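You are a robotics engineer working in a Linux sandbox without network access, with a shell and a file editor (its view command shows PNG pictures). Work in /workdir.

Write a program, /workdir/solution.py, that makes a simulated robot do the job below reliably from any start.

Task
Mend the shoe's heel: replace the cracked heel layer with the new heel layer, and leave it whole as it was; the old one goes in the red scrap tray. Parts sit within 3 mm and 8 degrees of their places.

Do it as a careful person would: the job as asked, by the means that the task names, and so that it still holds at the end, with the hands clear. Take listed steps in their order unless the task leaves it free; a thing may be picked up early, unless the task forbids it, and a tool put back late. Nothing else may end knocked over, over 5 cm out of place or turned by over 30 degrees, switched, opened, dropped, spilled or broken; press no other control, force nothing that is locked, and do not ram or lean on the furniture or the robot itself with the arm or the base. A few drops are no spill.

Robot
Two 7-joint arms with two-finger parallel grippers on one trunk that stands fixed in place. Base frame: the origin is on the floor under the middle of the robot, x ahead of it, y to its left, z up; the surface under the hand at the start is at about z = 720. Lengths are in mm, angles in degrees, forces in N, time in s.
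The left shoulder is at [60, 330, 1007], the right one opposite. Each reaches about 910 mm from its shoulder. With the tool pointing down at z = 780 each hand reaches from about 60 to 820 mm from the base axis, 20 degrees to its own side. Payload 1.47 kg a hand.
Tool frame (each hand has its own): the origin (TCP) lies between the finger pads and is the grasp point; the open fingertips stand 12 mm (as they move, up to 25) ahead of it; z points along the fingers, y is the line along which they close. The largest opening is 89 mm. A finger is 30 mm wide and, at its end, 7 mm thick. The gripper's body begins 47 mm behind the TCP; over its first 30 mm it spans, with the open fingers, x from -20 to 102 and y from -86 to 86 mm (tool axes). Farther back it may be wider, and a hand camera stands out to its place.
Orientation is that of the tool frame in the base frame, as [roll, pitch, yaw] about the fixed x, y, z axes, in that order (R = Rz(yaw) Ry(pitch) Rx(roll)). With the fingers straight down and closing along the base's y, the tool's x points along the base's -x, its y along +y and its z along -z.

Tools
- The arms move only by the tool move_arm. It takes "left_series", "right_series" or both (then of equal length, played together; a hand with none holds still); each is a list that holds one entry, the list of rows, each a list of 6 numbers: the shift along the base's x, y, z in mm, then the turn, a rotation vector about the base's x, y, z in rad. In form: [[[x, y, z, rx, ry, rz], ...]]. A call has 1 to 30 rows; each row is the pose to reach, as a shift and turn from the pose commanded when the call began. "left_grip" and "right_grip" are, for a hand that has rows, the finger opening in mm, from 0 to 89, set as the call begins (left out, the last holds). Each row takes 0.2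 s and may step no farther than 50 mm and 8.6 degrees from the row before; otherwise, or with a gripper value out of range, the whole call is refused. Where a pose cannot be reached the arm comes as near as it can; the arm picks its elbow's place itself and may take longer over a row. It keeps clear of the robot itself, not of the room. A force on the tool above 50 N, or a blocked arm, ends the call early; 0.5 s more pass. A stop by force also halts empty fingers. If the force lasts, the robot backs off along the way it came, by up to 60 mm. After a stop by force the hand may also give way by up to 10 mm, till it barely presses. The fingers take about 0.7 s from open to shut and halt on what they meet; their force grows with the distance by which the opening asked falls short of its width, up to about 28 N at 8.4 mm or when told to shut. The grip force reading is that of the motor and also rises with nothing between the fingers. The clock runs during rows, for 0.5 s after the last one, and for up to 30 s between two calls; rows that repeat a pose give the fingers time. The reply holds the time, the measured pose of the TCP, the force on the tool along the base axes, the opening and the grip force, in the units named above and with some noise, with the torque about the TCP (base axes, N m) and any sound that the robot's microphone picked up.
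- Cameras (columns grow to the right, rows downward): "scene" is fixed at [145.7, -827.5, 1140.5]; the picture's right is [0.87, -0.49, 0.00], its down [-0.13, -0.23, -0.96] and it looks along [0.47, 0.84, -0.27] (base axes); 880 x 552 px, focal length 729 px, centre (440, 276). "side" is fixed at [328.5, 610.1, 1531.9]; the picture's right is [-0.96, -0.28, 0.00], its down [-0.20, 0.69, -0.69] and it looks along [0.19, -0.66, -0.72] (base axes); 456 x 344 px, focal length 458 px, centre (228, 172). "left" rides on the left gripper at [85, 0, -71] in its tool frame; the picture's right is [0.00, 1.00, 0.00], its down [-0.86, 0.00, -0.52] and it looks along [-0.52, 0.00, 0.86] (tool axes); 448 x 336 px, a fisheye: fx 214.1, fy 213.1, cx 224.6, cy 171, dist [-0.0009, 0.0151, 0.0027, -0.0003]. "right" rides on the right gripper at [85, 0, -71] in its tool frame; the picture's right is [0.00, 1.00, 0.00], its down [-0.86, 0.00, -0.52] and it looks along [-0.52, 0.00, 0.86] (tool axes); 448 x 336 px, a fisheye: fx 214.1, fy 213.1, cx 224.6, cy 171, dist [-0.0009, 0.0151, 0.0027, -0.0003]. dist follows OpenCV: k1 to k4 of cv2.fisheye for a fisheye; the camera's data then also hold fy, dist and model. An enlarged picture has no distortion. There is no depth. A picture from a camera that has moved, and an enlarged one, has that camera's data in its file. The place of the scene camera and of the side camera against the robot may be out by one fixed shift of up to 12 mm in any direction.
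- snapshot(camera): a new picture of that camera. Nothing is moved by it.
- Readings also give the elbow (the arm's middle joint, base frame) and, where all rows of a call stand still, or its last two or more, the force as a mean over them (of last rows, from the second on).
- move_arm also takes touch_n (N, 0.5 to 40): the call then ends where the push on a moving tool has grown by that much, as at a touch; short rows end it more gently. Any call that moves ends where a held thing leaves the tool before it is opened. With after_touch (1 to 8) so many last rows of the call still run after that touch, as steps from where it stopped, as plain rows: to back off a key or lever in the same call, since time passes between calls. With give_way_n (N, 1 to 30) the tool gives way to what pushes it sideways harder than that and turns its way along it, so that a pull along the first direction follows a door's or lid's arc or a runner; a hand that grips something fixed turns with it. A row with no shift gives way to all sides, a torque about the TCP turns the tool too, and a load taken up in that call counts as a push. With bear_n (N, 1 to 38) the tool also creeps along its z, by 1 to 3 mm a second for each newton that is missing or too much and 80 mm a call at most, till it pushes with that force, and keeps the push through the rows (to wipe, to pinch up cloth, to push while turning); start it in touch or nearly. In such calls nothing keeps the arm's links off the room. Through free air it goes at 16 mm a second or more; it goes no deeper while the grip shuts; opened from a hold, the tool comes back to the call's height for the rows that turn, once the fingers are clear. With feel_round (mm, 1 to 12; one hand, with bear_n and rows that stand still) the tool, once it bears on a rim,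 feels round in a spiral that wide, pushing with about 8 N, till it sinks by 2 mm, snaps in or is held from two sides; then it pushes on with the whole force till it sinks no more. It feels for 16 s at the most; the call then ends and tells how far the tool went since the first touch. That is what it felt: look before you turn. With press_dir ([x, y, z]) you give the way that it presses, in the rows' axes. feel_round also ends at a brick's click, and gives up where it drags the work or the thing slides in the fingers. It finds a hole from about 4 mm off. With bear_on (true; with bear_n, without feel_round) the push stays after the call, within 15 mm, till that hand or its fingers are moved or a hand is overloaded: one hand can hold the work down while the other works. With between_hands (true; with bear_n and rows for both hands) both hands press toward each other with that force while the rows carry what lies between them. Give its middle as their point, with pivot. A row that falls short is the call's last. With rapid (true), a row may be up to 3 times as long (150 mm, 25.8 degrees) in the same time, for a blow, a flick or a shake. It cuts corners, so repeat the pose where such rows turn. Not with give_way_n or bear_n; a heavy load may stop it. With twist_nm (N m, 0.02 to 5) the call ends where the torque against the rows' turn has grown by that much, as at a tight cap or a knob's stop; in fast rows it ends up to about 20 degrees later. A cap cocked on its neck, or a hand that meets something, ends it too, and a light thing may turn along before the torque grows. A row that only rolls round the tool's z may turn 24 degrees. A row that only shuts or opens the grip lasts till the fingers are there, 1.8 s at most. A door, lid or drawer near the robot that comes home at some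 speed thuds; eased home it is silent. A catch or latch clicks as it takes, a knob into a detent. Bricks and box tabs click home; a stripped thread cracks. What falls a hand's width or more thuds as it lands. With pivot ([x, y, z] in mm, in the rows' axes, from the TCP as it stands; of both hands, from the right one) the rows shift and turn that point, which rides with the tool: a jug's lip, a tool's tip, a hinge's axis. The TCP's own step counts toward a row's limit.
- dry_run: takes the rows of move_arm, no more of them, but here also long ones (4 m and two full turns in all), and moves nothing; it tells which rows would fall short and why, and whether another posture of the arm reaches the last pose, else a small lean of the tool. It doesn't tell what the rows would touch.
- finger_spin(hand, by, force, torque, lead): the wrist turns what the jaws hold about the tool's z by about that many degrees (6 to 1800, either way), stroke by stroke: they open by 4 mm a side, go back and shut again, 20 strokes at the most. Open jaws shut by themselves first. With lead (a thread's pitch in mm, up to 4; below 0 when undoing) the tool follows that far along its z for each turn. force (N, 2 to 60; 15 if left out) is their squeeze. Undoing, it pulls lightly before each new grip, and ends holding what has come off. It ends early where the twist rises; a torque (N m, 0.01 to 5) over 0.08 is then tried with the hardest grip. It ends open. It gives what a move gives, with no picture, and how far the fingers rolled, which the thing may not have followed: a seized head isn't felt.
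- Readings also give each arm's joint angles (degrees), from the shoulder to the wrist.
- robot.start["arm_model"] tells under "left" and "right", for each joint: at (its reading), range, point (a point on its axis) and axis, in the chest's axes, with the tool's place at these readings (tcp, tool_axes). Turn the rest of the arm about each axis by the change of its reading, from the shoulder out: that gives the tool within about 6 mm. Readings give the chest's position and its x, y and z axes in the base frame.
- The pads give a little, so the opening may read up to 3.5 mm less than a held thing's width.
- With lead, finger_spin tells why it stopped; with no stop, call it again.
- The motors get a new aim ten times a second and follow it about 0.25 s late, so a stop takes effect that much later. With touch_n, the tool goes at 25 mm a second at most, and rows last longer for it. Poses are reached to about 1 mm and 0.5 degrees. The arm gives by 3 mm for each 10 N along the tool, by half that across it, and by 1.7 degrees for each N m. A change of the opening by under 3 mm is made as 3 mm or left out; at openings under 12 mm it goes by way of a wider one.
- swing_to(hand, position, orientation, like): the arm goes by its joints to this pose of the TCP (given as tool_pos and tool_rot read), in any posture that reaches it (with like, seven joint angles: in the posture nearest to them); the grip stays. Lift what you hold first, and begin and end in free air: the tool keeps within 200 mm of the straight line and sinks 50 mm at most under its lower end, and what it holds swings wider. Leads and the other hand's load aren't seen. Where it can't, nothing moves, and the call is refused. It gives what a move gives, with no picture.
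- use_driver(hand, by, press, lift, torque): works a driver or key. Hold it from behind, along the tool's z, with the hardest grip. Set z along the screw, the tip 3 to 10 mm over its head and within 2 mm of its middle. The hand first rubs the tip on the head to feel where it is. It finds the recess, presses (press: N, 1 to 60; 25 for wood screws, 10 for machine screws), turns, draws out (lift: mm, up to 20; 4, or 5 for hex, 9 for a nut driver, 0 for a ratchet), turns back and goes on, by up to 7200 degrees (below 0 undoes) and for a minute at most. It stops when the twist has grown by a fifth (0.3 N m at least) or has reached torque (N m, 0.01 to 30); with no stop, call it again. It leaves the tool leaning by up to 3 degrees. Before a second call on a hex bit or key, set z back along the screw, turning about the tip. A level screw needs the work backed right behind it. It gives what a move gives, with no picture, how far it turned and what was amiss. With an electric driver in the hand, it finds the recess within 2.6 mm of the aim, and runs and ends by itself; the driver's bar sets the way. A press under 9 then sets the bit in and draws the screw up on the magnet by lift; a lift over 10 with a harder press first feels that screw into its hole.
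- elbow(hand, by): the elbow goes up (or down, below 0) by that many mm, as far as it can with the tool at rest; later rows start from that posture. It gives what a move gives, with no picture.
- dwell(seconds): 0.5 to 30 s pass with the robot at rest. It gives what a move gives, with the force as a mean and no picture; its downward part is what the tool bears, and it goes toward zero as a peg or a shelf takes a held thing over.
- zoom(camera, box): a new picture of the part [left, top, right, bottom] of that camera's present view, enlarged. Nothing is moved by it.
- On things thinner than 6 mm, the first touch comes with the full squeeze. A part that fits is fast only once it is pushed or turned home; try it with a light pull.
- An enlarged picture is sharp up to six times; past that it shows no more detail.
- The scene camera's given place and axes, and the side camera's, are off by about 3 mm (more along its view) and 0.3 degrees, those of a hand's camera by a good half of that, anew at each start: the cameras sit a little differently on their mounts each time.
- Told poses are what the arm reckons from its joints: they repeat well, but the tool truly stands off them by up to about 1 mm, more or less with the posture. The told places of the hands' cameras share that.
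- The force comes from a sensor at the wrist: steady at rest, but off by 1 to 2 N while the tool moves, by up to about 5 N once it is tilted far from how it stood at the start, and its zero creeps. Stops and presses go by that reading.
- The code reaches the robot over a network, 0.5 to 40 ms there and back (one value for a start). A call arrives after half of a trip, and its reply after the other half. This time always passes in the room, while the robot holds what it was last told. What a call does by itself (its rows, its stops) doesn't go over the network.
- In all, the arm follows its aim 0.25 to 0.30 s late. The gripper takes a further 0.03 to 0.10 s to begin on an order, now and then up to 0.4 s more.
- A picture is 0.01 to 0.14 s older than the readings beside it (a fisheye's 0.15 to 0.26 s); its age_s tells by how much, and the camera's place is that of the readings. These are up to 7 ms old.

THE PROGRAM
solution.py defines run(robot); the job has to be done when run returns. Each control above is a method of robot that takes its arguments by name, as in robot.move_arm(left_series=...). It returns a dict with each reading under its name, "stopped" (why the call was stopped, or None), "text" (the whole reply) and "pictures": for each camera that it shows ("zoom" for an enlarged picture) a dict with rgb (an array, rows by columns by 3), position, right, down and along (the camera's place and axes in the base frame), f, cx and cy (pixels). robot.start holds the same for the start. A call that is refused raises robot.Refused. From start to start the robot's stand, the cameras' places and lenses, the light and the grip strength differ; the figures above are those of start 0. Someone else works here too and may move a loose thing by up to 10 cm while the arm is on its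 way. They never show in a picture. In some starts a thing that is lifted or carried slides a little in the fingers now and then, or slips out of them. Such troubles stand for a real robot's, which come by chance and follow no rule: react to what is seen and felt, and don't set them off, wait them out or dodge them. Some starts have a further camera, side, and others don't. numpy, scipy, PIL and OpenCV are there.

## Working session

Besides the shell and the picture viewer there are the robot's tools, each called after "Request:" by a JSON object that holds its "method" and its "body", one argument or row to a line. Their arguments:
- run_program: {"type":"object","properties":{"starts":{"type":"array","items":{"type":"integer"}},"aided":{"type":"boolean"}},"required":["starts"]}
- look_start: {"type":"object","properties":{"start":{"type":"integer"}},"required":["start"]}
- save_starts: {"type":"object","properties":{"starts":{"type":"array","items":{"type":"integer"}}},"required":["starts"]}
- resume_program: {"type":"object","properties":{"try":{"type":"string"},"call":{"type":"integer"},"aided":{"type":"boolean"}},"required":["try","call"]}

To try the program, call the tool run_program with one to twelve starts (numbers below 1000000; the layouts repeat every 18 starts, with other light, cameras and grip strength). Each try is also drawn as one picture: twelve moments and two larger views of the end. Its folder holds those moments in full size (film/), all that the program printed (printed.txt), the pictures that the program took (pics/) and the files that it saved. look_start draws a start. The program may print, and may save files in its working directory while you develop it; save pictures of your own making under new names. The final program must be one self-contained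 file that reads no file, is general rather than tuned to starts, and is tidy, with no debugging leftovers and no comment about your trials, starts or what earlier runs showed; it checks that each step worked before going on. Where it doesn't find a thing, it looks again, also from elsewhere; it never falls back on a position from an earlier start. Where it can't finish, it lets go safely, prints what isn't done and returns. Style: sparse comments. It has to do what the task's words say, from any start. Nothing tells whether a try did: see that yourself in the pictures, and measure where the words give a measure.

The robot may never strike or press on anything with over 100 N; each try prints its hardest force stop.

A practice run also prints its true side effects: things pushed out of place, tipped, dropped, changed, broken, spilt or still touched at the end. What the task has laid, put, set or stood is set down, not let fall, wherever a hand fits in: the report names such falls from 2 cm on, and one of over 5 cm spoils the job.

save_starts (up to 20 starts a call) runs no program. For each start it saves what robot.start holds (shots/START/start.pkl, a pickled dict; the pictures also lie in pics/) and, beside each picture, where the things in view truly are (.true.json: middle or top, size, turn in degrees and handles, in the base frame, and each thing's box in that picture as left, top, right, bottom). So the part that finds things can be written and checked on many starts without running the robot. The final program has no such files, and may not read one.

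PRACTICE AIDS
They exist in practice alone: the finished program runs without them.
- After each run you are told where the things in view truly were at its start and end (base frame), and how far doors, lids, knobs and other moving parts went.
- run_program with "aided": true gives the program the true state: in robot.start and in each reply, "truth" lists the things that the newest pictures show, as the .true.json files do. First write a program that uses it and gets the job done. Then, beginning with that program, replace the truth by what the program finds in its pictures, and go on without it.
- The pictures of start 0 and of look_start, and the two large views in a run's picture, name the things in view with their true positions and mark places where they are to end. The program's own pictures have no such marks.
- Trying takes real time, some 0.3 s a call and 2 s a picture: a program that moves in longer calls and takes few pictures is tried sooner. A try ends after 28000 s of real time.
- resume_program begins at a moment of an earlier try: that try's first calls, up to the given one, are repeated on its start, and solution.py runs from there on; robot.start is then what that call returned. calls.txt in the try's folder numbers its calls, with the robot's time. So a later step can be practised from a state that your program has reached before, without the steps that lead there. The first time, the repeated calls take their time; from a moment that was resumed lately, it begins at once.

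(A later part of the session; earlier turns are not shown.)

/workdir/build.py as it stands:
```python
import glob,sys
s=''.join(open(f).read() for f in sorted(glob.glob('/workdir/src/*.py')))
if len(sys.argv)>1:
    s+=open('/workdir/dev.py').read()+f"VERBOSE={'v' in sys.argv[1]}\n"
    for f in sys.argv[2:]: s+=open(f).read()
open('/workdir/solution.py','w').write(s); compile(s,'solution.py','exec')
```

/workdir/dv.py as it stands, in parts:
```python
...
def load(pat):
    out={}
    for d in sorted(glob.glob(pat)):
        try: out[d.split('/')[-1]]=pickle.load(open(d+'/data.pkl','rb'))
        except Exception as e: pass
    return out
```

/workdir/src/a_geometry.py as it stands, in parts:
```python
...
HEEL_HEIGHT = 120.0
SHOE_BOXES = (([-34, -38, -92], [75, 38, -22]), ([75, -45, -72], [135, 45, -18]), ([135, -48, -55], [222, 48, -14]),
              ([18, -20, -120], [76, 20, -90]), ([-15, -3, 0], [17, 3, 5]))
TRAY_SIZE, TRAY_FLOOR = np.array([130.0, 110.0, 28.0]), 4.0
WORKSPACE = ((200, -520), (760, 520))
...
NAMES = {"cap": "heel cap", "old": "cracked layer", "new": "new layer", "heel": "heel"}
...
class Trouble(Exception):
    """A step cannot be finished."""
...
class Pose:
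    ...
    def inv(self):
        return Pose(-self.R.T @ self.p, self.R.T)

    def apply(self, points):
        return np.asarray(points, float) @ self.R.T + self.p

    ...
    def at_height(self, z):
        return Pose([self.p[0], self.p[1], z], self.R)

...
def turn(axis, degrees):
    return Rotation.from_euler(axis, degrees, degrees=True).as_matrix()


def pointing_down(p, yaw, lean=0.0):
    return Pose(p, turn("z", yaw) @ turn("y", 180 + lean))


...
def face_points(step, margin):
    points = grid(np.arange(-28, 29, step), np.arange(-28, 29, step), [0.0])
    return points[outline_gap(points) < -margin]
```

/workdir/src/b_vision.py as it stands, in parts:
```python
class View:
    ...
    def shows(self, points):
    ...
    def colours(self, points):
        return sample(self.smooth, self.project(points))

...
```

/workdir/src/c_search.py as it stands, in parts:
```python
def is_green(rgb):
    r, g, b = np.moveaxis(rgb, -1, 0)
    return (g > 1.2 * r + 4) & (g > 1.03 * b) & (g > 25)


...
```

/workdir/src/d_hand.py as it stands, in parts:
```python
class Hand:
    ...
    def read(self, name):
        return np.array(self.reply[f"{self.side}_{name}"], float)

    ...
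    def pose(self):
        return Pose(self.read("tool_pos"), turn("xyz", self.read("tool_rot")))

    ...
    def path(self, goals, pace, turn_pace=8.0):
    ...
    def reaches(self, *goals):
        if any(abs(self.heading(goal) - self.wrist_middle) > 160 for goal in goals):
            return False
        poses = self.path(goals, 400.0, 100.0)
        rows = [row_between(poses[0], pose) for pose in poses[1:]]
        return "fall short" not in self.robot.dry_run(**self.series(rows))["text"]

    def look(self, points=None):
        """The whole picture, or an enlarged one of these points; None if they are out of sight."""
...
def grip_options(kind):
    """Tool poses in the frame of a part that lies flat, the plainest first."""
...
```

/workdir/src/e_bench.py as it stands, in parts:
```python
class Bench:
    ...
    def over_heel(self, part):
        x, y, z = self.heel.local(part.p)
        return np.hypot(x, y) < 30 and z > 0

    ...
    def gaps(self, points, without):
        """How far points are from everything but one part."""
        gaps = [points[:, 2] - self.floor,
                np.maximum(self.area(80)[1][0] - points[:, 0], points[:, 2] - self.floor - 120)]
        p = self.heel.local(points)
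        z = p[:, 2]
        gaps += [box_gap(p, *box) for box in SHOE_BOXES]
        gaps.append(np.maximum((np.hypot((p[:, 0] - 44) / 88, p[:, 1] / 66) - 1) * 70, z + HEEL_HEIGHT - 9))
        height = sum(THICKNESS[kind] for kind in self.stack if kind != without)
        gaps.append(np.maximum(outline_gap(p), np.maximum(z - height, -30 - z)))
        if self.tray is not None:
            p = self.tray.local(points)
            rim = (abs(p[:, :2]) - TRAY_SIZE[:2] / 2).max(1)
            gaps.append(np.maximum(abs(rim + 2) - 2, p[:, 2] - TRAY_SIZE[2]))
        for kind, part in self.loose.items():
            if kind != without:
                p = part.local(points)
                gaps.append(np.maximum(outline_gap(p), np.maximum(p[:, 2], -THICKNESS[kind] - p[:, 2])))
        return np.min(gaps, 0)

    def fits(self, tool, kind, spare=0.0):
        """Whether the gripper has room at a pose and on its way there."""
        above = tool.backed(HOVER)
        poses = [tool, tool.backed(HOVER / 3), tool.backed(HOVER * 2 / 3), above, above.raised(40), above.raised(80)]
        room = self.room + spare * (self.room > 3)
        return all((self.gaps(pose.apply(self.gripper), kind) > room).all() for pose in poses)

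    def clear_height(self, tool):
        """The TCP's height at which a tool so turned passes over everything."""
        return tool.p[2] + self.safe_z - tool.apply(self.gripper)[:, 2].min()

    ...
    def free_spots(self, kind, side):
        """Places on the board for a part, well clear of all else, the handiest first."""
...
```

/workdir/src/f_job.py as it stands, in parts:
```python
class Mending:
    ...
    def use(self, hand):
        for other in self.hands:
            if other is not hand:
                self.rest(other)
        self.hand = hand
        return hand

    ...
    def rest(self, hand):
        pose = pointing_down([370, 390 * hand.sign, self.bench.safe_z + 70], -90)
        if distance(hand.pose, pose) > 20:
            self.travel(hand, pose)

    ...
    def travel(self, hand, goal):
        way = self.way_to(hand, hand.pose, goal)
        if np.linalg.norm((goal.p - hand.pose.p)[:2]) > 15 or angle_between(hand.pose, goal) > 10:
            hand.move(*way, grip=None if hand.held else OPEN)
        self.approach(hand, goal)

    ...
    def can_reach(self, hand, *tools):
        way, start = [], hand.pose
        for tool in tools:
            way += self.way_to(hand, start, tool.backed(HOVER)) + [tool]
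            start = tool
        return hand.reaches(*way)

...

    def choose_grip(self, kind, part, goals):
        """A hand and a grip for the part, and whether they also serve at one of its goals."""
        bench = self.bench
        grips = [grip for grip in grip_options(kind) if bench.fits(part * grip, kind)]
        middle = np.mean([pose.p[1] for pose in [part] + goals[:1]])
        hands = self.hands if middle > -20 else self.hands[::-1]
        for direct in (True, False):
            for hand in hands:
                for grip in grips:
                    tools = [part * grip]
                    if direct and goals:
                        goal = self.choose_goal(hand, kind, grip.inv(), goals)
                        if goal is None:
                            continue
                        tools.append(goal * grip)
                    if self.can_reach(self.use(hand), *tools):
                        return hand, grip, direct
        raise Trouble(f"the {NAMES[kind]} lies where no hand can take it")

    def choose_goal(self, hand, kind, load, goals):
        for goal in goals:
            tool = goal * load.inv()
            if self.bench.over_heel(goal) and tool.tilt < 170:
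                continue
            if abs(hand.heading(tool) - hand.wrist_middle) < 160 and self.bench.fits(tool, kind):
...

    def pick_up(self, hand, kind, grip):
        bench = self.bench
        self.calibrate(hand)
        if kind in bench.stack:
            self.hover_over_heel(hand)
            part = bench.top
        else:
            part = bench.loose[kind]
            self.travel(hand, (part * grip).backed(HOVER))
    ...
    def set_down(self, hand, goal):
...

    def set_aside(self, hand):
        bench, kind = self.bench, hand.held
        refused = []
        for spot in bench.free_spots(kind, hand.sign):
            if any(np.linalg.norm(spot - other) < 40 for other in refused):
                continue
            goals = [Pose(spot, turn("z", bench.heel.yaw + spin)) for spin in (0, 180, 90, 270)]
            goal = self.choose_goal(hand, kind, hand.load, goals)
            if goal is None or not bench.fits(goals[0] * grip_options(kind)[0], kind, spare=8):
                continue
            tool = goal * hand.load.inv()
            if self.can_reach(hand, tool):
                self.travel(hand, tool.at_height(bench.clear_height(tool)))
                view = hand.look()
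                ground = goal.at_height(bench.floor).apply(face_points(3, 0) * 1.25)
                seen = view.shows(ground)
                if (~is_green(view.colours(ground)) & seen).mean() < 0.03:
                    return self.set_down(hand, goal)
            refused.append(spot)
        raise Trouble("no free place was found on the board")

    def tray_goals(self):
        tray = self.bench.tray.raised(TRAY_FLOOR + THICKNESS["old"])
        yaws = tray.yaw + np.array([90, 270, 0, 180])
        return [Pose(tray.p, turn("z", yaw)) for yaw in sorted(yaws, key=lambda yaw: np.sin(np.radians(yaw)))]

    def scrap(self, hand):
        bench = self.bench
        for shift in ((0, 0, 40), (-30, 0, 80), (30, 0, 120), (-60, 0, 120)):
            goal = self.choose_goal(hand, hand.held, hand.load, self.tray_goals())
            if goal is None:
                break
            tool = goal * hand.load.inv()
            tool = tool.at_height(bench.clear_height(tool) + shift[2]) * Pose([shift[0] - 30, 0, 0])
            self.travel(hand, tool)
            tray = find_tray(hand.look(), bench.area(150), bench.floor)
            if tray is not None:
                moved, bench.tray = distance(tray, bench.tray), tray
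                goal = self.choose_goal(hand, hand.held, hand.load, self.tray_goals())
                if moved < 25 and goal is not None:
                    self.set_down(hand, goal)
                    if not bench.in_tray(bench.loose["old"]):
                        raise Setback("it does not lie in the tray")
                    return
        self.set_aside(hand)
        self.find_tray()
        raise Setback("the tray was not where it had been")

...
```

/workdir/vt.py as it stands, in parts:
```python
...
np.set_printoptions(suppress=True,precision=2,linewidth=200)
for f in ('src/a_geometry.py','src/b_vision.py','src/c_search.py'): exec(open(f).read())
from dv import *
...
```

```bash
cd /workdir; cut -c1-175 runs/012_start0/log.txt
```

```text
survey #0 t0
search #1 t0 cap  
  fit cap #3 ag 0.93 [510.   67.3 871.3] yaw -89.7 tilt 0.0 ERR [ 0.  -0.7  2.3] 0.3 truetilt 0 gap [0.4 2.3 6.  6.6] 0.1s
search #4 t0 new  
  fit new #6 ag 0.91 [490.3 200.1 747.2] yaw -81.9 tilt 0.0 ERR [ 0.3 -0.9  1.2] 0.1 truetilt 0 gap [5.7 4.1 0.4 2.2] 0.1s
   #7 t4.5 r [ 370.  -390.2  960.5] F [ 0.   0.1 -0.1] w 67.9 0.0 [] 
   #8 t9.1 l [ 401.5  317.4 1000.2] F [0.1 0.1 0.1] w 67.9 0.1 [] 
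   #9 t12.9 l [430.5 428.9 914.9] F [ 0.3 -0.1  0. ] w 67.9 0.1 [] 
  offset [-1.75  0.41  2.8 ]
   #11 t14.5 l [401.5 499.3 915.2] F [ 0.3  0.1 -0.1] w 67.9 0.1 [] 
  offset [-1.71  0.23  2.68]
   #13 t18.2 l [509.5  63.2 943.1] F [0.1 0.1 0.1] w 67.9 0.0 [] 
  fit cap #14 ag 0.83 [510.9  68.4 868.4] yaw -90.0 tilt 0.0 ERR [ 0.9  0.4 -0.6] 0.0 truetilt 0 gap [0.4 2.2 5.9 6.6] 0.1s
touch_cap #14 t18.2 left
   #15 t20.2 l [509.5  63.3 943.2] F [0.2 0.2 0.1] w 0.0 21.9 [] 
   #16 t22.6 l [511.6  67.1 907.6] F [0.  0.2 0. ] w 0.0 22.2 [] 
   #17 t25.4 l [510.9  67.6 894.6] F [0.2 0.  0.5] w 0.0 22.5 [] stopped in row 12 (left hand): the force on the tool changed by as much as 
  touch z 869.6
   #18 t26.6 l [511.2  67.7 924.9] F [0.4 0.  0.2] w 0.0 21.9 [] 
   #19 t28.4 l [511.3  67.7 924.9] F [ 0.2  0.  -0.1] w 67.9 0.0 [] 
pick_up #20 t28.4 left cap [ 4.   0.  14.6]
   #21 t29.8 l [510.6  63.6 944.3] F [ 0.1  0.  -0.2] w 67.9 0.1 [] 
  fit cap #22 ag 0.83 [510.9  68.  868.7] yaw -90.0 tilt 0.0 ERR [ 0.9  0.  -0.3] -0.0 truetilt 0 gap [0.4 2.2 5.9 6.5] 0.1s
   #23 t32.5 l [510.9  65.  906. ] F [0.1 0.1 0.1] w 67.9 0.1 [] 
   #24 t34.7 l [510.9  65.  884.2] F [ 0.1 -0.3  0.5] w 67.9 0.0 [] 
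   #25 t35.9 l [510.9  65.  884.2] F [ 0.2 -0.1  0.5] w 67.9 0.0 [] 
   #26 t37.2 l [510.6  65.  884.3] F [-0.9  0.1  0.4] w 58.1 27.5 [] 
ease_off #26 t37.2 left 
   #27 t38.4 l [510.7  65.  884.3] F [-1.   0.1  0.2] w 58.1 27.9 [] 
   #28 t39.6 l [510.6  65.  884.3] F [ 0.6 -0.9 -4.6] w 58.1 27.9 [] 
   #29 t40.8 l [511.   65.  888.6] F [ 0.1  0.5 -0.3] w 58.1 27.5 ['heard: pop'] 
   #30 t42.1 l [510.9  63.8 903.3] F [ 0.2  0.2 -0.2] w 58.1 27.4 [] 
set_aside #30 t42.1 left
   #32 t44.5 l [399.6 164.8 913.8] F [ 0.1  0.2 -0.5] w 58.1 27.9 [] 
set_down #33 t44.5 left [400.  168.  740.6]
   #34 t49.5 l [399.6 164.3 815.1] F [ 0.1  0.  -0.2] w 58.1 28.3 [] 
  fit cap #35 ag 0.91 [399.5 166.9 799. ] yaw -90.5 tilt 0.4 ERR [ 0.5 -0.1 -1. ] -0.5 truetilt 0 gap [0.5 2.5 6.1 6.7] 0.1s
   #36 t52.5 l [400.4 165.2 766.7] F [ 0.1  0.3 -0.4] w 58.1 27.4 [] 
   #37 t54.7 l [400.3 165.4 754.7] F [0.1 0.3 0.2] w 58.1 28.6 [] stopped in row 8 (left hand): the force on the tool changed by as much as w
let_go #37 t54.7 left
   #38 t56.1 l [400.3 165.4 754.7] F [0.4 0.1 0.1] w 67.7 0.1 [] 
   #39 t58.1 l [399.6 164.7 814.5] F [ 0.2  0.5 -0.3] w 67.7 0.1 [] 
  fit cap #40 ag 0.91 [400.4 168.6 739.6] yaw -89.6 tilt 0.0 ERR [ 1.4 -0.4 -0.4] 0.4 truetilt 0 gap [0.4 2.2 5.9 6.6] 0.1s
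   #41 t61.5 l [369.7 391.2 960.4] F [ 0.4 -0.1  0.2] w 67.7 0.1 [] 
   #42 t62.7 l [370.1 389.4 960.4] F [0.4 0.  0.3] w 67.7 0.0 [] 
   dry right hand would fall short: row 6, 7 (row 6: joint 2, 7 at its end (1 is at the shoulder); short by 14.0 mm and 24.0 degrees; another posture of the 
   dry right hand would fall short: row 6, 7 (row 6: joint 7 at its end (1 is at the shoulder); short by 12.0 mm and 24.0 degrees; another posture of the arm
pick_up #45 t62.7 right old [23.   0.  15.6]
   #46 t65.4 r [ 430.7 -130.6  915.9] F [-0.1 -0.2  0. ] w 67.9 0.1 [] 
  offset [ 0.15 -0.09 -0.39]
   #48 t67.0 r [ 401.8 -201.1  914.8] F [ 0.   0.1 -0.3] w 67.9 0.1 [] 
   #49 t68.2 r [ 400.5 -201.6  916.2] F [ 0.2 -0.2  0.1] w 67.9 0.1 [] 
  offset [-0.12 -0.01 -0.19]
   #51 t71.0 r [511.   65.5 933.6] F [-0.2 -0.3 -0.3] w 67.9 0.1 [] 
   #52 t72.2 r [511.3  63.9 934.7] F [ 0.3  0.1 -0.1] w 67.9 0.2 [] 
  fit old #53 ag 0.86 [510.3  67.6 857. ] yaw -90.1 tilt 0.0 ERR [ 0.3 -0.4 -2. ] -0.1 truetilt 0 gap [2.1 0.2 4.3 5.3] 0.1s
   #54 t75.0 r [509.7  45.5 897.2] F [-0.3 -0.2  0.2] w 67.9 0.1 [] 
   #55 t77.2 r [510.2  46.4 875.2] F [0.2 0.2 0.1] w 67.9 0.1 [] 
   #56 t78.4 r [510.2  46.4 875.3] F [ 0.  -0.2  0. ] w 67.9 0.0 [] 
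   #57 t80.0 r [510.2  46.4 875.3] F [ 0.3 -0.1  0. ] w 58.1 27.5 [] 
ease_off #57 t80.0 right 
   #58 t81.1 r [510.2  46.4 875.3] F [ 0.  -0.2  0.1] w 58.1 28.1 [] 
   #59 t82.3 r [510.4  46.3 877.3] F [ 0.1 -0.2 -0.5] w 58.1 27.8 [] 
   #60 t83.5 r [510.4  46.4 879.3] F [ 0.1  0.  -0.4] w 58.1 27.9 [] 
   #61 t84.9 r [510.5  46.  895.6] F [ 0.1 -0.3  0. ] w 58.1 28.1 [] 
scrap #61 t84.9 right
   #62 t89.0 r [ 465.6 -296.6  952.4] F [-0.1 -0.3 -0.3] w 58.1 28.5 [] 
set_down #63 t89.0 right [ 460.  -240.   743.6]
   #64 t90.6 r [ 460.  -263.3  913.2] F [ 0.  -0.2 -0.3] w 58.1 28.0 [] 
   #65 t95.3 r [ 460.5 -262.3  819.1] F [ 0.1 -0.1 -0.2] w 58.1 28.0 [] 
  fit old #66 ag 0.93 [ 460.4 -241.4  801. ] yaw -89.8 tilt 0.3 ERR [ 0.4 -0.4 -2. ] 0.2 truetilt 0 gap [1.7 0.6 4.3 5.3] 0.1s
   #67 t98.4 r [ 459.6 -261.6  771.6] F [ 0.1 -0.1 -0.2] w 58.1 27.7 [] 
   #68 t100.7 r [ 460.1 -260.4  759.4] F [ 0.3 -0.2  0.1] w 58.1 27.8 [] stopped in row 9 (right hand): the force on the tool changed by as much as 
let_go #68 t100.7 right
   #69 t102.1 r [ 460.1 -260.4  759.4] F [ 0.  -0.1 -0.2] w 68.4 0.1 [] 
   #70 t104.1 r [ 460.8 -261.   819.4] F [-0.2 -0.1 -0.4] w 68.4 0.1 [] 
  fit old #71 ag 0.91 [ 460.  -239.2  740.8] yaw -90.1 tilt 0.0 ERR [ 0.  -0.2 -2.2] -0.1 truetilt 0 gap [2.1 0.3 4.2 5.2] 0.1s
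   #72 t107.0 r [ 369.3 -389.5  960.3] F [-0.3 -0.1  0. ] w 68.4 0.2 [] 
pick_up #73 t107.0 left new [ 4.   0.  15.6]
   #74 t109.4 l [491.1 196.4 913.4] F [0.1 0.1 0.4] w 67.7 0.2 [] 
   #75 t114.0 l [490.7 196.1 823.6] F [0.2 0.  0. ] w 67.7 0.0 [] 
  fit new #76 ag 0.92 [491.4 200.9 745.2] yaw -82.1 tilt 0.0 ERR [ 1.4 -0.1 -0.8] -0.1 truetilt 0 gap [5.8 4.3 0.2 2. ] 0.1s
   #77 t116.8 l [491.4 197.1 782.6] F [0.1 0.2 0.1] w 67.7 0.1 [] 
   #78 t119.0 l [492.3 196.5 760.7] F [0.2 0.1 0.1] w 67.7 0.1 [] 
   #79 t120.2 l [492.2 196.5 760.7] F [0.1 0.  0.1] w 67.7 0.1 [] 
   #80 t121.5 l [492.2 196.5 760.6] F [0.2 0.2 0.2] w 58.1 27.7 [] 
   #81 t124.1 l [492.2 197.4 821.2] F [ 0.4  0.4 -0.1] w 58.1 27.8 [] 
fit_on #81 t124.1 left
  fit new #82 ag 0.83 [491.6 201.7 805.9] yaw -82.0 tilt 1.1 ERR [ 1.6 -0.3 -1.1] -0.0 truetilt 1 gap [5.5 4.2 0.5 1.6] 0.1s
   #83 t126.9 l [509.9  50.5 950.1] F [0.  0.2 0. ] w 58.1 27.8 [] 
  fit heel #84 ag 0.85 [511.1  67.9 848.8] yaw -90.1 tilt 0.0 ERR [ 1.1  0.3 -1.2] -0.1 truetilt 0 gap [6.1 5.3 2.1 0.5] 0.1s
   #85 t130.0 l [511.   64.2 901.5] F [ 0.2  0.  -0.4] w 58.1 27.4 [] 
  fit new #86 ag 0.88 [511.   68.7 885.6] yaw -89.8 tilt 2.2 ERR [ 1.  -0.3 -1.4] 0.2 truetilt 2 gap [5.6 4.3 0.5 1.5] 0.1s
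   #87 t131.6 l [510.9  62.7 894.2] F [0.4 0.4 0. ] w 58.1 28.0 [] 
   #88 t135.6 l [511.4  63.3 874. ] F [-0.3  0.1  1. ] w 58.1 27.9 [] stopped in row 18 (left hand): the force on the tool changed by as much as 
let_go #88 t135.6 left
   #89 t137.0 l [511.4  63.3 874. ] F [0.1 0.1 0.3] w 68.4 0.0 [] 
   #90 t139.2 l [511.   60.  933.6] F [0.  0.5 0.1] w 68.4 0.1 [] 
  fit new #91 ag 0.93 [511.5  68.2 858.3] yaw -89.9 tilt 0.0 ERR [ 0.5  0.2 -0.7] 0.1 truetilt 0 gap [5.6 4.2 0.3 1.9] 0.1s
pick_up #92 t139.2 left cap [ 4.   0.  14.6]
   #93 t141.6 l [400.5 165.3 914. ] F [0.1 0.1 0.1] w 68.4 0.1 [] 
   #94 t146.6 l [399.5 164.2 814.2] F [0.3 0.1 0.2] w 68.4 0.0 [] 
  fit cap #95 ag 0.90 [400.4 168.4 739.6] yaw -89.6 tilt 0.0 ERR [ 1.4 -0.6 -0.4] 0.4 truetilt 0 gap [0.4 2.2 5.9 6.5] 0.1s
   #96 t149.2 l [401.1 164.5 776.2] F [0.1 0.1 0.3] w 68.4 0.0 [] 
   #97 t151.4 l [400.7 164.7 754.9] F [0.1 0.1 0.3] w 68.4 0.0 [] 
   #98 t152.6 l [400.8 164.6 755. ] F [0.1 0.2 0.2] w 68.4 0.0 [] 
   #99 t154.0 l [400.8 164.5 754.7] F [ 0.1 -0.1  0.3] w 55.9 27.8 [] 
   #100 t156.6 l [400.3 164.1 813.9] F [ 0.6  0.2 -0.4] w 55.9 27.9 [] 
fit_on #100 t156.6 left
  fit cap #101 ag 0.91 [400.  167.8 798.4] yaw -89.8 tilt 0.1 ERR [ 1.  -0.2 -1.6] 0.2 truetilt 0 gap [0.8 2.9 6.3 6.8] 0.1s
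   #102 t159.5 l [511.5  51.8 960.3] F [ 0.   0.  -0.1] w 55.9 27.9 [] 
  fit new #103 ag 0.92 [511.4  68.  859.6] yaw -89.8 tilt 0.0 ERR [ 1.4 -0.   0.6] 0.2 truetilt 0 gap [5.5 4.  0.3 2.1] 0.1s
   #104 t162.9 l [511.6  63.8 902.1] F [ 0.   0.1 -0.1] w 57.6 28.4 [] 
  fit cap #105 ag 0.91 [511.3  67.6 887.2] yaw -89.5 tilt 0.3 ERR [ 0.3 -0.4 -0.8] 0.5 truetilt 0 gap [0.9 3.1 6.4 6.9] 0.1s
   #106 t164.5 l [512.6  64.6 895.5] F [ 0.   0.  -0.3] w 58.1 27.9 [] 
   #107 t166.7 l [511.6  64.1 887.3] F [-0.5  0.2 -0.3] w 58.1 27.1 [] stopped in row 8 (left hand): the force on the tool changed by as much as w
let_go #107 t166.7 left
   #108 t168.1 l [511.6  64.2 887.3] F [ 0.   0.1 -0.1] w 67.7 0.0 [] 
   #109 t170.2 l [511.8  65.1 947.6] F [ 0.5  0.2 -0.2] w 67.7 0.0 [] 
  fit cap #110 ag 0.81 [510.8  67.8 869.8] yaw -89.3 tilt 0.0 ERR [ 0.8 -0.2 -1.2] -0.3 truetilt 0 gap [0.4 2.1 5.9 6.5] 0.1s
press_cap #110 t170.2 left
touch_cap #110 t170.2 left
   #111 t172.2 l [511.7  65.1 947.3] F [ 0.5  0.  -0.2] w 0.0 23.0 [] 
   #112 t174.7 l [510.8  66.5 908.7] F [0.2 0.2 0. ] w 0.0 23.0 [] 
   #113 t177.7 l [510.9  66.4 895.8] F [0.1 0.1 1. ] w 0.0 22.4 [] stopped in row 12 (left hand): the force on the tool changed by as much as 
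  touch z 870.8
   #114 t178.8 l [510.7  66.2 899. ] F [-0.2 -0.1 -0.2] w 0.0 22.8 [] 
   #115 t180.0 l [510.7  66.2 896.9] F [-0.1  0.2 -0.3] w 0.0 23.3 [] 
   #116 t181.2 l [511.   66.2 895.8] F [0.4 0.1 2. ] w 0.0 21.6 [] 
   #117 t182.4 l [511.3  66.  895.6] F [-0.5  0.8  5.6] w 0.0 21.7 [] 
   #118 t183.6 l [511.3  66.  895.4] F [-1.   1.2  8.3] w 0.0 22.1 [] 
   #119 t184.7 l [511.3  66.1 895.3] F [-3.1  1.  11.8] w 0.0 22.1 [] 
   #120 t185.9 l [511.2  65.9 895.2] F [-3.1  2.7 13.7] w 0.0 21.7 [] 
   #121 t187.1 l [511.1  66.4 894.3] F [-3.7  1.9 15.3] w 0.0 21.9 ['heard: snap'] 
   #122 t188.3 l [511.1  66.4 894.3] F [-4.7  2.2 18. ] w 0.0 22.2 [] 
   #123 t189.4 l [509.2  67.4 903.1] F [0.6 0.2 0. ] w 0.0 22.4 [] 
touch_cap #123 t189.4 left
   #124 t190.6 l [509.3  67.4 903.2] F [0.5 0.3 0. ] w 0.0 22.7 [] 
   #125 t191.8 l [511.   66.7 909.6] F [ 0.1 -0.1  0.1] w 0.0 22.6 [] 
   #126 t194.7 l [510.7  66.7 894.6] F [0.5 0.1 0.7] w 0.0 22.2 [] stopped in row 12 (left hand): the force on the tool changed by as much as 
  touch z 869.6
   #127 t195.9 l [511.2  67.1 924.4] F [0.6 0.3 0.2] w 0.0 22.9 [] 
PRINT The heel is mended.
   #128 t199.1 l [369.3 390.1 961.1] F [ 0.6  0.1 -0.3] w 67.9 0.0 [] 
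END 128 199.1
```

View /workdir/runs/012_start0/film.png

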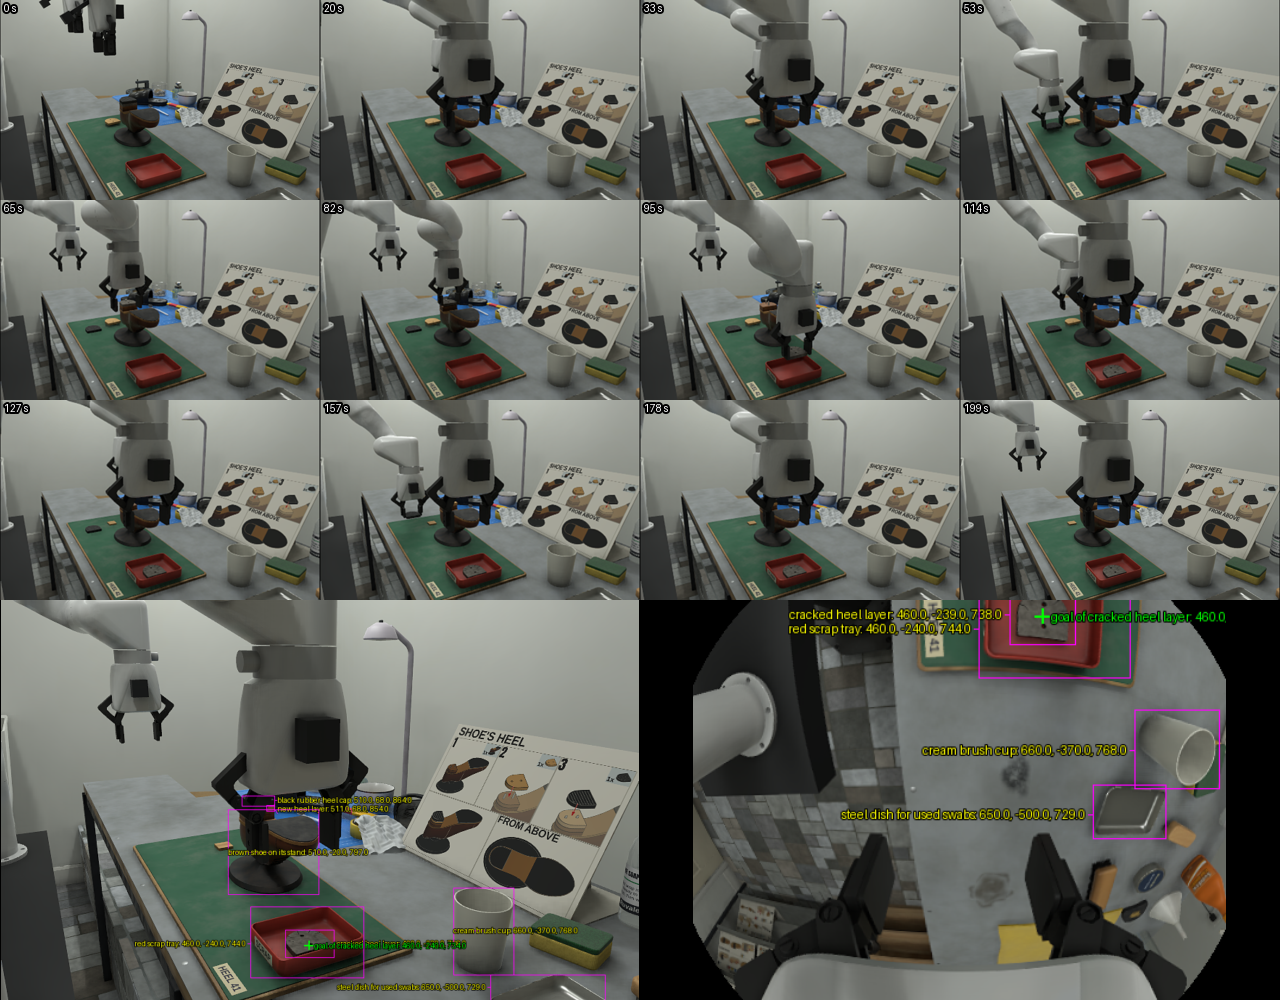

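```bash
cd /workdir && python3 - <<'E'
import re
s=open('src/a_geometry.py').read()
i=s.index('SHOE_BOXES');j=s.index('TRAY_SIZE,')
s=s[:i]+'''# The shoe on its stand, in the heel's frame: boxes, and upright ovals (x of the middle, half axes, z from and to).
SHOE_BOXES = (([0, -38, -92], [75, 38, -22]), ([75, -42, -72], [130, 42, -18]), ([-15, -3, 0], [17, 3, 5]))
SHOE_OVALS = ((0, 36, 38, -92, -22), (148, 76, 49, -55, -14), (46, 30, 20, -120, -90), (44, 88, 66, -120, -111))
'''+s[j:]
open('src/a_geometry.py','w').write(s)
s=open('src/e_bench.py').read()
s=s.replace('''        gaps.append(np.maximum((np.hypot((p[:, 0] - 44) / 88, p[:, 1] / 66) - 1) * 70, z + HEEL_HEIGHT - 9))
''','''        for x, a, b, low, high in SHOE_OVALS:
            gaps.append(np.max([(np.hypot((p[:, 0] - x) / a, p[:, 1] / b) - 1) * min(a, b), low - z, z - high], 0))
''')
open('src/e_bench.py','w').write(s)
s=open('src/d_hand.py').read()
s=s.replace('''        poses = self.path(goals, 400.0, 100.0)
''','''        poses = next(p for p in (self.path(goals, 35 * k, 8 * k) for k in range(1, 20)) if len(p) <= 31)
''')
open('src/d_hand.py','w').write(s)
s=open('src/f_job.py').read()
s=s.replace("pose = pointing_down([370, 390 * hand.sign, self.bench.safe_z + 70], -90)","pose = pointing_down([380, 340 * hand.sign, self.bench.safe_z + 170], -90)")
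i=s.index('    def choose_grip(');j=s.index('    def pick_up(')
s=s[:i]+'''    def choose_grip(self, kind, part, goals):
        """A hand and a grip for the part, and whether they also serve at one of its goals."""
        grips = [grip for grip in grip_options(kind) if self.bench.fits(part * grip, kind)]
        middle = np.mean([pose.p[1] for pose in [part] + goals[:1]])
        hands = self.hands if middle > -20 else self.hands[::-1]
        for hand in hands if goals else []:
            for grip in grips[:8]:
                if self.choose_goal(self.use(hand), kind, grip, goals, part * grip) is not None:
                    return hand, grip, True
        for hand in hands:
            for grip in grips:
                if self.can_reach(self.use(hand), part * grip):
                    return hand, grip, not goals
        raise Trouble(f"the {NAMES[kind]} lies where no hand can take it")

    def choose_goal(self, hand, kind, grip, goals, *tools_before):
        for goal in goals:
            tool = goal * grip
            upright = tool.tilt > 170 or not self.bench.over_heel(goal)
            if upright and self.bench.fits(tool, kind) and self.can_reach(hand, *tools_before, tool):
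                return goal
        return None

'''+s[j:]
i=s.index('    def set_aside(');j=s.index('    def tray_goals(')
s=s[:i]+'''    def set_aside(self, hand):
        bench, kind = self.bench, hand.held
        refused = []
        for spot in bench.free_spots(kind, hand.sign):
            goals = [Pose(spot, turn("z", bench.heel.yaw + spin)) for spin in (0, 180, 90, 270)]
            if any(np.linalg.norm(spot - other) < 40 for other in refused):
                continue
            if not bench.fits(goals[0] * grip_options(kind)[0], kind, spare=8):
                continue
            goal = self.choose_goal(hand, kind, hand.load.inv(), goals)
            if goal is not None:
                tool = goal * hand.load.inv()
                self.travel(hand, tool.at_height(bench.clear_height(tool)))
                view = hand.look()
                ground = goal.at_height(bench.floor).apply(face_points(3, 0) * 1.25)
                if (view.shows(ground) & ~is_green(view.colours(ground))).mean() < 0.03:
                    return self.set_down(hand, goal)
            refused.append(spot)
        raise Trouble("no free place was found on the board")

'''+s[j:]
s=s.replace("self.choose_goal(hand, hand.held, hand.load, self.tray_goals())","self.choose_goal(hand, hand.held, hand.load.inv(), self.tray_goals())")
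open('src/f_job.py','w').write(s)
E
python3 build.py q
```

```text
(no output)
```

Request:
{"method": "run_program", "body": {
  "starts": [1,2,3,4,5,6,7,8],
  "aided": true
}}

```text
start 1: the program ran to its end; ended at 108 s after 76 calls; force stops 0; side effects: none; picture: runs/013_start1/film.png
truly, at the start (base frame, mm): new heel layer middle [490.0, 251.0, 741.0], turned -82.0 degrees; black rubber heel cap middle [510.0, 118.0, 864.0], turned -90.0 degrees; cracked heel layer middle [510.0, 118.0, 854.0], turned -90.0 degrees; heel scrap top [460.0, -190.0, 734.0], turned -90.0 degrees; brown shoe on its stand middle [510.0, 30.0, 797.0], turned -90.0 degrees; green work board middle [460.0, 50.0, 728.0], turned -90.0 degrees; red scrap tray middle [460.0, -190.0, 744.0], turned -90.0 degrees
truly, at the end (base frame, mm): new heel layer middle [490.0, 251.0, 741.0], turned -82.0 degrees; black rubber heel cap middle [399.0, 218.0, 735.0], turned -90.0 degrees; cracked heel layer middle [370.0, 78.0, 734.0], turned -91.0 degrees; heel scrap top [460.0, -190.0, 734.0], turned -90.0 degrees; red scrap tray middle [460.0, -190.0, 744.0], turned -90.0 degrees; cream brush cup middle [660.0, -320.0, 768.0], turned -90.0 degrees; brown shoe on its stand middle [510.0, 30.0, 797.0], turned -90.0 degrees; steel dish for used swabs middle [650.0, -450.0, 729.0], turned -2.0 degrees; green work board middle [460.0, 50.0, 728.0], turned -90.0 degrees
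cracked layer: the tray was not where it had been; trying again
Stopped: the cracked layer lies where no hand can take it. Not done: put the cracked layer in the scrap tray; fit the new layer; press the cap home.

start 2: the program ran to its end; ended at 191 s after 163 calls; force stops 0; side effects: heel top is still touched; picture: runs/013_start2/film.png
truly, at the start (base frame, mm): new heel layer middle [440.0, 201.0, 741.0], turned -82.0 degrees; black rubber heel cap middle [460.0, 68.0, 864.0], turned -90.0 degrees; cracked heel layer middle [460.0, 68.0, 854.0], turned -90.0 degrees; heel scrap top [410.0, -240.0, 734.0], turned -90.0 degrees; brown shoe on its stand middle [460.0, -20.0, 797.0], turned -90.0 degrees; red scrap tray middle [410.0, -240.0, 744.0], turned -90.0 degrees; green work board middle [410.0, 0.0, 728.0], turned -90.0 degrees; cream brush cup middle [610.0, -370.0, 768.0], turned -90.0 degrees
truly, at the end (base frame, mm): new heel layer middle [460.0, 68.0, 854.0], turned -90.0 degrees; black rubber heel cap middle [380.0, 368.0, 1041.0], turned -89.0 degrees; cracked heel layer middle [409.0, -242.0, 738.0], turned -90.0 degrees; heel scrap top [410.0, -240.0, 734.0], turned -90.0 degrees; red scrap tray middle [410.0, -240.0, 744.0], turned -90.0 degrees; cream brush cup middle [610.0, -370.0, 768.0], turned -90.0 degrees; brown shoe on its stand middle [460.0, -20.0, 797.0], turned -90.0 degrees; steel dish for used swabs middle [600.0, -500.0, 729.0], turned -2.0 degrees
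heel cap: its seat in the fingers is unclear; trying again
Stopped: no free place was found on the board. Not done: press the cap home.

start 3: the program ran to its end; ended at 119 s after 86 calls; force stops 0; side effects: none; picture: runs/013_start3/film.png
truly, at the start (base frame, mm): new heel layer middle [490.0, 201.0, 741.0], turned -82.0 degrees; black rubber heel cap middle [510.0, 68.0, 864.0], turned -90.0 degrees; cracked heel layer middle [510.0, 68.0, 854.0], turned -90.0 degrees; heel scrap top [460.0, -240.0, 734.0], turned -90.0 degrees; brown shoe on its stand middle [510.0, -20.0, 797.0], turned -90.0 degrees; red scrap tray middle [460.0, -240.0, 744.0], turned -90.0 degrees; green work board middle [460.0, 0.0, 728.0], turned -90.0 degrees
truly, at the end (base frame, mm): new heel layer middle [490.0, 201.0, 741.0], turned -82.0 degrees; black rubber heel cap middle [400.0, 170.0, 735.0], turned -90.0 degrees; cracked heel layer middle [370.0, 30.0, 734.0], turned -90.0 degrees; heel scrap top [460.0, -240.0, 734.0], turned -90.0 degrees; red scrap tray middle [460.0, -240.0, 744.0], turned -90.0 degrees; cream brush cup middle [660.0, -370.0, 768.0], turned -90.0 degrees; brown shoe on its stand middle [510.0, -20.0, 797.0], turned -90.0 degrees
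cracked layer: the tray was not where it had been; trying again
Stopped: the cracked layer lies where no hand can take it. Not done: put the cracked layer in the scrap tray; fit the new layer; press the cap home.

start 4: the program ran to its end; ended at 109 s after 77 calls; force stops 0; side effects: none; picture: runs/013_start4/film.png
truly, at the start (base frame, mm): new heel layer middle [490.0, 251.0, 741.0], turned -82.0 degrees; black rubber heel cap middle [510.0, 118.0, 864.0], turned -90.0 degrees; cracked heel layer middle [510.0, 118.0, 854.0], turned -90.0 degrees; heel scrap top [460.0, -190.0, 734.0], turned -90.0 degrees; brown shoe on its stand middle [510.0, 30.0, 797.0], turned -90.0 degrees; red scrap tray middle [460.0, -190.0, 744.0], turned -90.0 degrees; green work board middle [460.0, 50.0, 728.0], turned -90.0 degrees
truly, at the end (base frame, mm): new heel layer middle [490.0, 251.0, 741.0], turned -82.0 degrees; black rubber heel cap middle [396.0, 220.0, 735.0], turned -90.0 degrees; cracked heel layer middle [367.0, 30.0, 734.0], turned -89.0 degrees; heel scrap top [460.0, -190.0, 734.0], turned -90.0 degrees; red scrap tray middle [460.0, -190.0, 744.0], turned -90.0 degrees; cream brush cup middle [660.0, -320.0, 768.0], turned -90.0 degrees; brown shoe on its stand middle [510.0, 31.0, 797.0], turned -90.0 degrees; steel dish for used swabs middle [650.0, -450.0, 729.0], turned -2.0 degrees
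cracked layer: the tray was not where it had been; trying again
Stopped: the cracked layer lies where no hand can take it. Not done: put the cracked layer in the scrap tray; fit the new layer; press the cap home.

start 5: the program ran to its end; ended at 199 s after 127 calls; force stops 0; side effects: none; picture: runs/013_start5/film.png
truly, at the start (base frame, mm): new heel layer middle [440.0, 201.0, 741.0], turned -82.0 degrees; black rubber heel cap middle [460.0, 68.0, 864.0], turned -90.0 degrees; cracked heel layer middle [460.0, 68.0, 854.0], turned -90.0 degrees; heel scrap top [410.0, -240.0, 734.0], turned -90.0 degrees; brown shoe on its stand middle [460.0, -20.0, 797.0], turned -90.0 degrees; green work board middle [410.0, 0.0, 728.0], turned -90.0 degrees; red scrap tray middle [410.0, -240.0, 744.0], turned -90.0 degrees
truly, at the end (base frame, mm): new heel layer middle [460.0, 68.0, 854.0], turned -90.0 degrees; black rubber heel cap middle [460.0, 68.0, 864.0], turned -90.0 degrees; cracked heel layer middle [410.0, -241.0, 738.0], turned -90.0 degrees; heel scrap top [410.0, -240.0, 734.0], turned -90.0 degrees; red scrap tray middle [410.0, -240.0, 744.0], turned -90.0 degrees; cream brush cup middle [610.0, -370.0, 768.0], turned -90.0 degrees; brown shoe on its stand middle [460.0, -20.0, 797.0], turned -90.0 degrees; steel dish for used swabs middle [600.0, -500.0, 729.0], turned -2.0 degrees
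The heel is mended.

start 6: the program ran to its end; ended at 138 s after 100 calls; force stops 0; side effects: none; picture: runs/013_start6/film.png
truly, at the start (base frame, mm): new heel layer middle [490.0, 201.0, 741.0], turned -82.0 degrees; black rubber heel cap middle [510.0, 68.0, 864.0], turned -90.0 degrees; cracked heel layer middle [510.0, 68.0, 854.0], turned -90.0 degrees; heel scrap top [460.0, -240.0, 734.0], turned -90.0 degrees; brown shoe on its stand middle [510.0, -19.0, 797.0], turned -90.0 degrees; green work board middle [460.0, 0.0, 728.0], turned -90.0 degrees; red scrap tray middle [460.0, -240.0, 744.0], turned -90.0 degrees
truly, at the end (base frame, mm): new heel layer middle [490.0, 201.0, 741.0], turned -82.0 degrees; black rubber heel cap middle [400.0, 164.0, 735.0], turned -90.0 degrees; cracked heel layer middle [383.0, -60.0, 734.0], turned -89.0 degrees; heel scrap top [460.0, -240.0, 734.0], turned -90.0 degrees; red scrap tray middle [460.0, -240.0, 744.0], turned -90.0 degrees; cream brush cup middle [660.0, -370.0, 768.0], turned -90.0 degrees; brown shoe on its stand middle [510.0, -19.0, 797.0], turned -90.0 degrees
cracked layer: the tray was not where it had been; trying again
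cracked layer: it is not where it was; trying again
Stopped: the cracked layer lies where no hand can take it. Not done: put the cracked layer in the scrap tray; fit the new layer; press the cap home.

start 7: the program ran to its end; ended at 205 s after 136 calls; force stops 0; side effects: none; picture: runs/013_start7/film.png
truly, at the start (base frame, mm): new heel layer middle [490.0, 251.0, 741.0], turned -82.0 degrees; black rubber heel cap middle [510.0, 118.0, 864.0], turned -90.0 degrees; cracked heel layer middle [510.0, 118.0, 854.0], turned -90.0 degrees; heel scrap top [460.0, -190.0, 734.0], turned -90.0 degrees; brown shoe on its stand middle [510.0, 31.0, 797.0], turned -90.0 degrees; red scrap tray middle [460.0, -190.0, 744.0], turned -90.0 degrees; green work board middle [460.0, 50.0, 728.0], turned -90.0 degrees
truly, at the end (base frame, mm): new heel layer middle [510.0, 118.0, 854.0], turned -90.0 degrees; black rubber heel cap middle [510.0, 118.0, 864.0], turned -90.0 degrees; cracked heel layer middle [460.0, -192.0, 738.0], turned -90.0 degrees; heel scrap top [460.0, -190.0, 734.0], turned -90.0 degrees; red scrap tray middle [460.0, -190.0, 744.0], turned -90.0 degrees; cream brush cup middle [660.0, -320.0, 768.0], turned -90.0 degrees; brown shoe on its stand middle [510.0, 31.0, 797.0], turned -90.0 degrees; steel dish for used swabs middle [650.0, -450.0, 729.0], turned -2.0 degrees; green work board middle [460.0, 50.0, 728.0], turned -90.0 degrees
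The heel is mended.

start 8: the program ran to its end; ended at 250 s after 161 calls; force stops 0; side effects: none; picture: runs/013_start8/film.png
truly, at the start (base frame, mm): new heel layer middle [440.0, 201.0, 741.0], turned -82.0 degrees; black rubber heel cap middle [460.0, 68.0, 864.0], turned -90.0 degrees; cracked heel layer middle [460.0, 68.0, 854.0], turned -90.0 degrees; heel scrap top [410.0, -240.0, 734.0], turned -90.0 degrees; brown shoe on its stand middle [460.0, -20.0, 797.0], turned -90.0 degrees; green work board middle [410.0, 0.0, 728.0], turned -90.0 degrees; red scrap tray middle [410.0, -240.0, 744.0], turned -90.0 degrees
truly, at the end (base frame, mm): new heel layer middle [460.0, 68.0, 854.0], turned -90.0 degrees; black rubber heel cap middle [460.0, 68.0, 864.0], turned -90.0 degrees; cracked heel layer middle [408.0, -239.0, 738.0], turned 91.0 degrees; heel scrap top [410.0, -240.0, 734.0], turned -90.0 degrees; red scrap tray middle [410.0, -240.0, 744.0], turned -90.0 degrees; cream brush cup middle [610.0, -370.0, 768.0], turned -90.0 degrees; brown shoe on its stand middle [460.0, -20.0, 797.0], turned -90.0 degrees; steel dish for used swabs middle [600.0, -500.0, 729.0], turned -2.0 degrees
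cracked layer: the tray was not where it had been; trying again
The heel is mended.
```

```bash
cd /workdir; grep -A9 '^scrap' runs/013_start1/log.txt | cut -c1-260; echo ----; grep -A40 '^scrap' runs/013_start1/log.txt | grep dry | cut -c1-230| sort | uniq -c | sort -rn | head -5; echo ---- 2; tail -n +48 runs/013_start2/log.txt | cut -c1-200 | head -24; ls runs/013_start1/pics | tr '\n' ' '
```

```text
scrap #57 t81.9 right
   dry right hand would fall short: row 19, 20, 21, 22 (row 19: joint 7 at its end (1 is at the shoulder); short by 1.0 mm and 21.0 degrees; another posture 
set_aside #58 t81.9 right
set_down #61 t84.4 right [370.   78.  739.2]
  fit old #63 ag 0.89 [369.8  77.2 798.3] yaw -89.8 tilt 0.5 ERR [-0.2  0.2 -1.7] 0.2 truetilt 0 gap [1.6 1.  4.2 5. ] 0.2s
   #65 t94.7 r [370.   75.2 755.2] F [0.3 0.  0.1] w 58.0 27.8 [] stopped in row 8 (right hand): the force on the tool changed by as much as 
let_go #65 t94.7 right
  fit old #68 ag 0.87 [369.8  78.  737.1] yaw -90.3 tilt 0.0 ERR [-0.2  0.  -1.9] 0.7 truetilt 0 gap [1.8 0.7 4.1 5. ] 0.1s
PRINT cracked layer: the tray was not where it had been; trying again
recover #74 t104.7 old
----
      1    dry right hand would fall short: row 19, 20, 21, 22 (row 19: joint 7 at its end (1 is at the shoulder); short by 1.0 mm and 21.0 degrees; another posture 
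---- 2
PRINT heel cap: its seat in the fingers is unclear; trying again
recover #99 t148.6 cap
set_aside #99 t148.6 left
PRINT Stopped: no free place was found on the board. Not done: press the cap home.
END 163 191.5
000_left.json 000_left.png 000_right.json 000_right.png 000_scene.json 000_scene.png 000_side.json 000_side.png 001_left.json 001_left.png 002_left.json 002_left.png 003_zoom.json 003_zoom.png 004_left.json 004_left.png 005_left.json 005_left.png 006_zoom.json 006_zoom.png 011_zoom.json 011_zoom.png 014_zoom.json 014_zoom.png 016_zoom.json 016_zoom.png 026_zoom.json 026_zoom.png 041_left.json 041_left.png 044_zoom.json 044_zoom.png 050_zoom.json 050_zoom.png 055_zoom.json 055_zoom.png 057_zoom.json 057_zoom.png 060_zoom.json 060_zoom.png 074_right.json 074_right.png 077_zoom.json 077_zoom.png 083_zoom.json 083_zoom.png 084_left.json 084_left.png 085_right.json 085_right.png 090_left.json 090_left.png 
```

```bash
cd /workdir && cat runs/013_start1/log.txt | cut -c1-200 | tail -22; echo; sed -n 42,48p runs/013_start2/log.txt | cut -c1-200; sed -n 40,62p runs/013_start1/calls.txt | cut -c1-200
```

```text
set_down #34 t45.7 left [400.  218.  740.2]
  fit cap #36 ag 0.92 [400.5 217.8 799.6] yaw -90.6 tilt 0.4 ERR [ 0.5 -0.2 -1.4] -0.6 truetilt 0 gap [0.8 3.  6.4 6.8] 0.1s
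   #38 t55.9 l [399.8 213.4 754.9] F [ 0.4 -0.4 -0.1] w 58.0 28.0 [] stopped in row 8 (left hand): the force on the tool changed by as much as w
let_go #38 t55.9 left
  fit cap #41 ag 0.94 [399.4 217.5 739.6] yaw -89.5 tilt 0.0 ERR [ 0.4 -0.5 -0.4] 0.5 truetilt 0 gap [0.4 2.  5.8 6.5] 0.1s
pick_up #43 t62.4 right old [ 4.   0.  15.6]
  offset [-3.05  1.14  0.02]
  offset [-3.38  1.44  0.55]
  fit old #49 ag 0.89 [510.5 118.  857.9] yaw -90.0 tilt 0.0 ERR [ 0.5  0.  -1.1] -0.0 truetilt 0 gap [2.  0.4 4.1 5.1] 0.1s
ease_off #53 t77.0 right 
scrap #57 t81.9 right
   dry right hand would fall short: row 19, 20, 21, 22 (row 19: joint 7 at its end (1 is at the shoulder); short by 1.0 mm and 21.0 degrees; another posture 
set_aside #58 t81.9 right
set_down #61 t84.4 right [370.   78.  739.2]
  fit old #63 ag 0.89 [369.8  77.2 798.3] yaw -89.8 tilt 0.5 ERR [-0.2  0.2 -1.7] 0.2 truetilt 0 gap [1.6 1.  4.2 5. ] 0.2s
   #65 t94.7 r [370.   75.2 755.2] F [0.3 0.  0.1] w 58.0 27.8 [] stopped in row 8 (right hand): the force on the tool changed by as much as 
let_go #65 t94.7 right
  fit old #68 ag 0.87 [369.8  78.  737.1] yaw -90.3 tilt 0.0 ERR [-0.2  0.  -1.9] 0.7 truetilt 0 gap [1.8 0.7 4.1 5. ] 0.1s
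PRINT cracked layer: the tray was not where it had been; trying again
recover #74 t104.7 old
PRINT Stopped: the cracked layer lies where no hand can take it. Not done: put the cracked layer in the scrap tray; fit the new layer; press the cap home.
END 76 108.2

  fit new #89 ag 0.96 [459.8  69.2 857.1] yaw -90.1 tilt 0.0 ERR [-0.2  1.2 -1.9] -0.1 truetilt 0 gap [5.7 4.2 0.2 2.1] 0.1s
pick_up #90 t131.7 left cap [ 4.   0.  14.6]
  fit cap #93 ag 0.94 [344.5 167.6 738.8] yaw -89.8 tilt 0.0 ERR [ 0.5  0.6 -1.2] 0.2 truetilt 0 gap [0.3 2.3 5.9 6.5] 0.1s
fit_on #98 t148.6 left
  fit cap #99 ag 0.25 [347.  162.6 799. ] yaw -94.7 tilt 4.7 ERR [  3.  -28.4   1. ] -5.7 truetilt 1 gap [4.1 4.3 7.4 8.6] 0.1s
  fit cap #99 ag 0.51 [343.7 176.2 793.4] yaw -88.9 tilt 21.0 ERR [ -0.3 -14.8  -4.6] 0.1 truetilt 1 gap [0.6 2.8 6.2 6.7] 0.3s
PRINT heel cap: its seat in the fingers is unclear; trying again
40 59.2 s move_arm
41 59.3 s zoom
42 62.4 s move_arm
43 62.5 s dry_run
44 65.2 s move_arm
45 65.3 s zoom
46 66.9 s move_arm
47 66.9 s zoom
48 69.7 s move_arm
49 69.8 s zoom
50 72.3 s move_arm
51 74.5 s move_arm
52 75.7 s move_arm
53 77.0 s move_arm
54 78.2 s move_arm
55 79.4 s move_arm
56 80.6 s move_arm
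57 81.9 s move_arm
58 82.0 s dry_run
59 82.3 s dry_run
60 84.4 s move_arm
61 84.5 s snapshot
62 89.3 s move_arm
```

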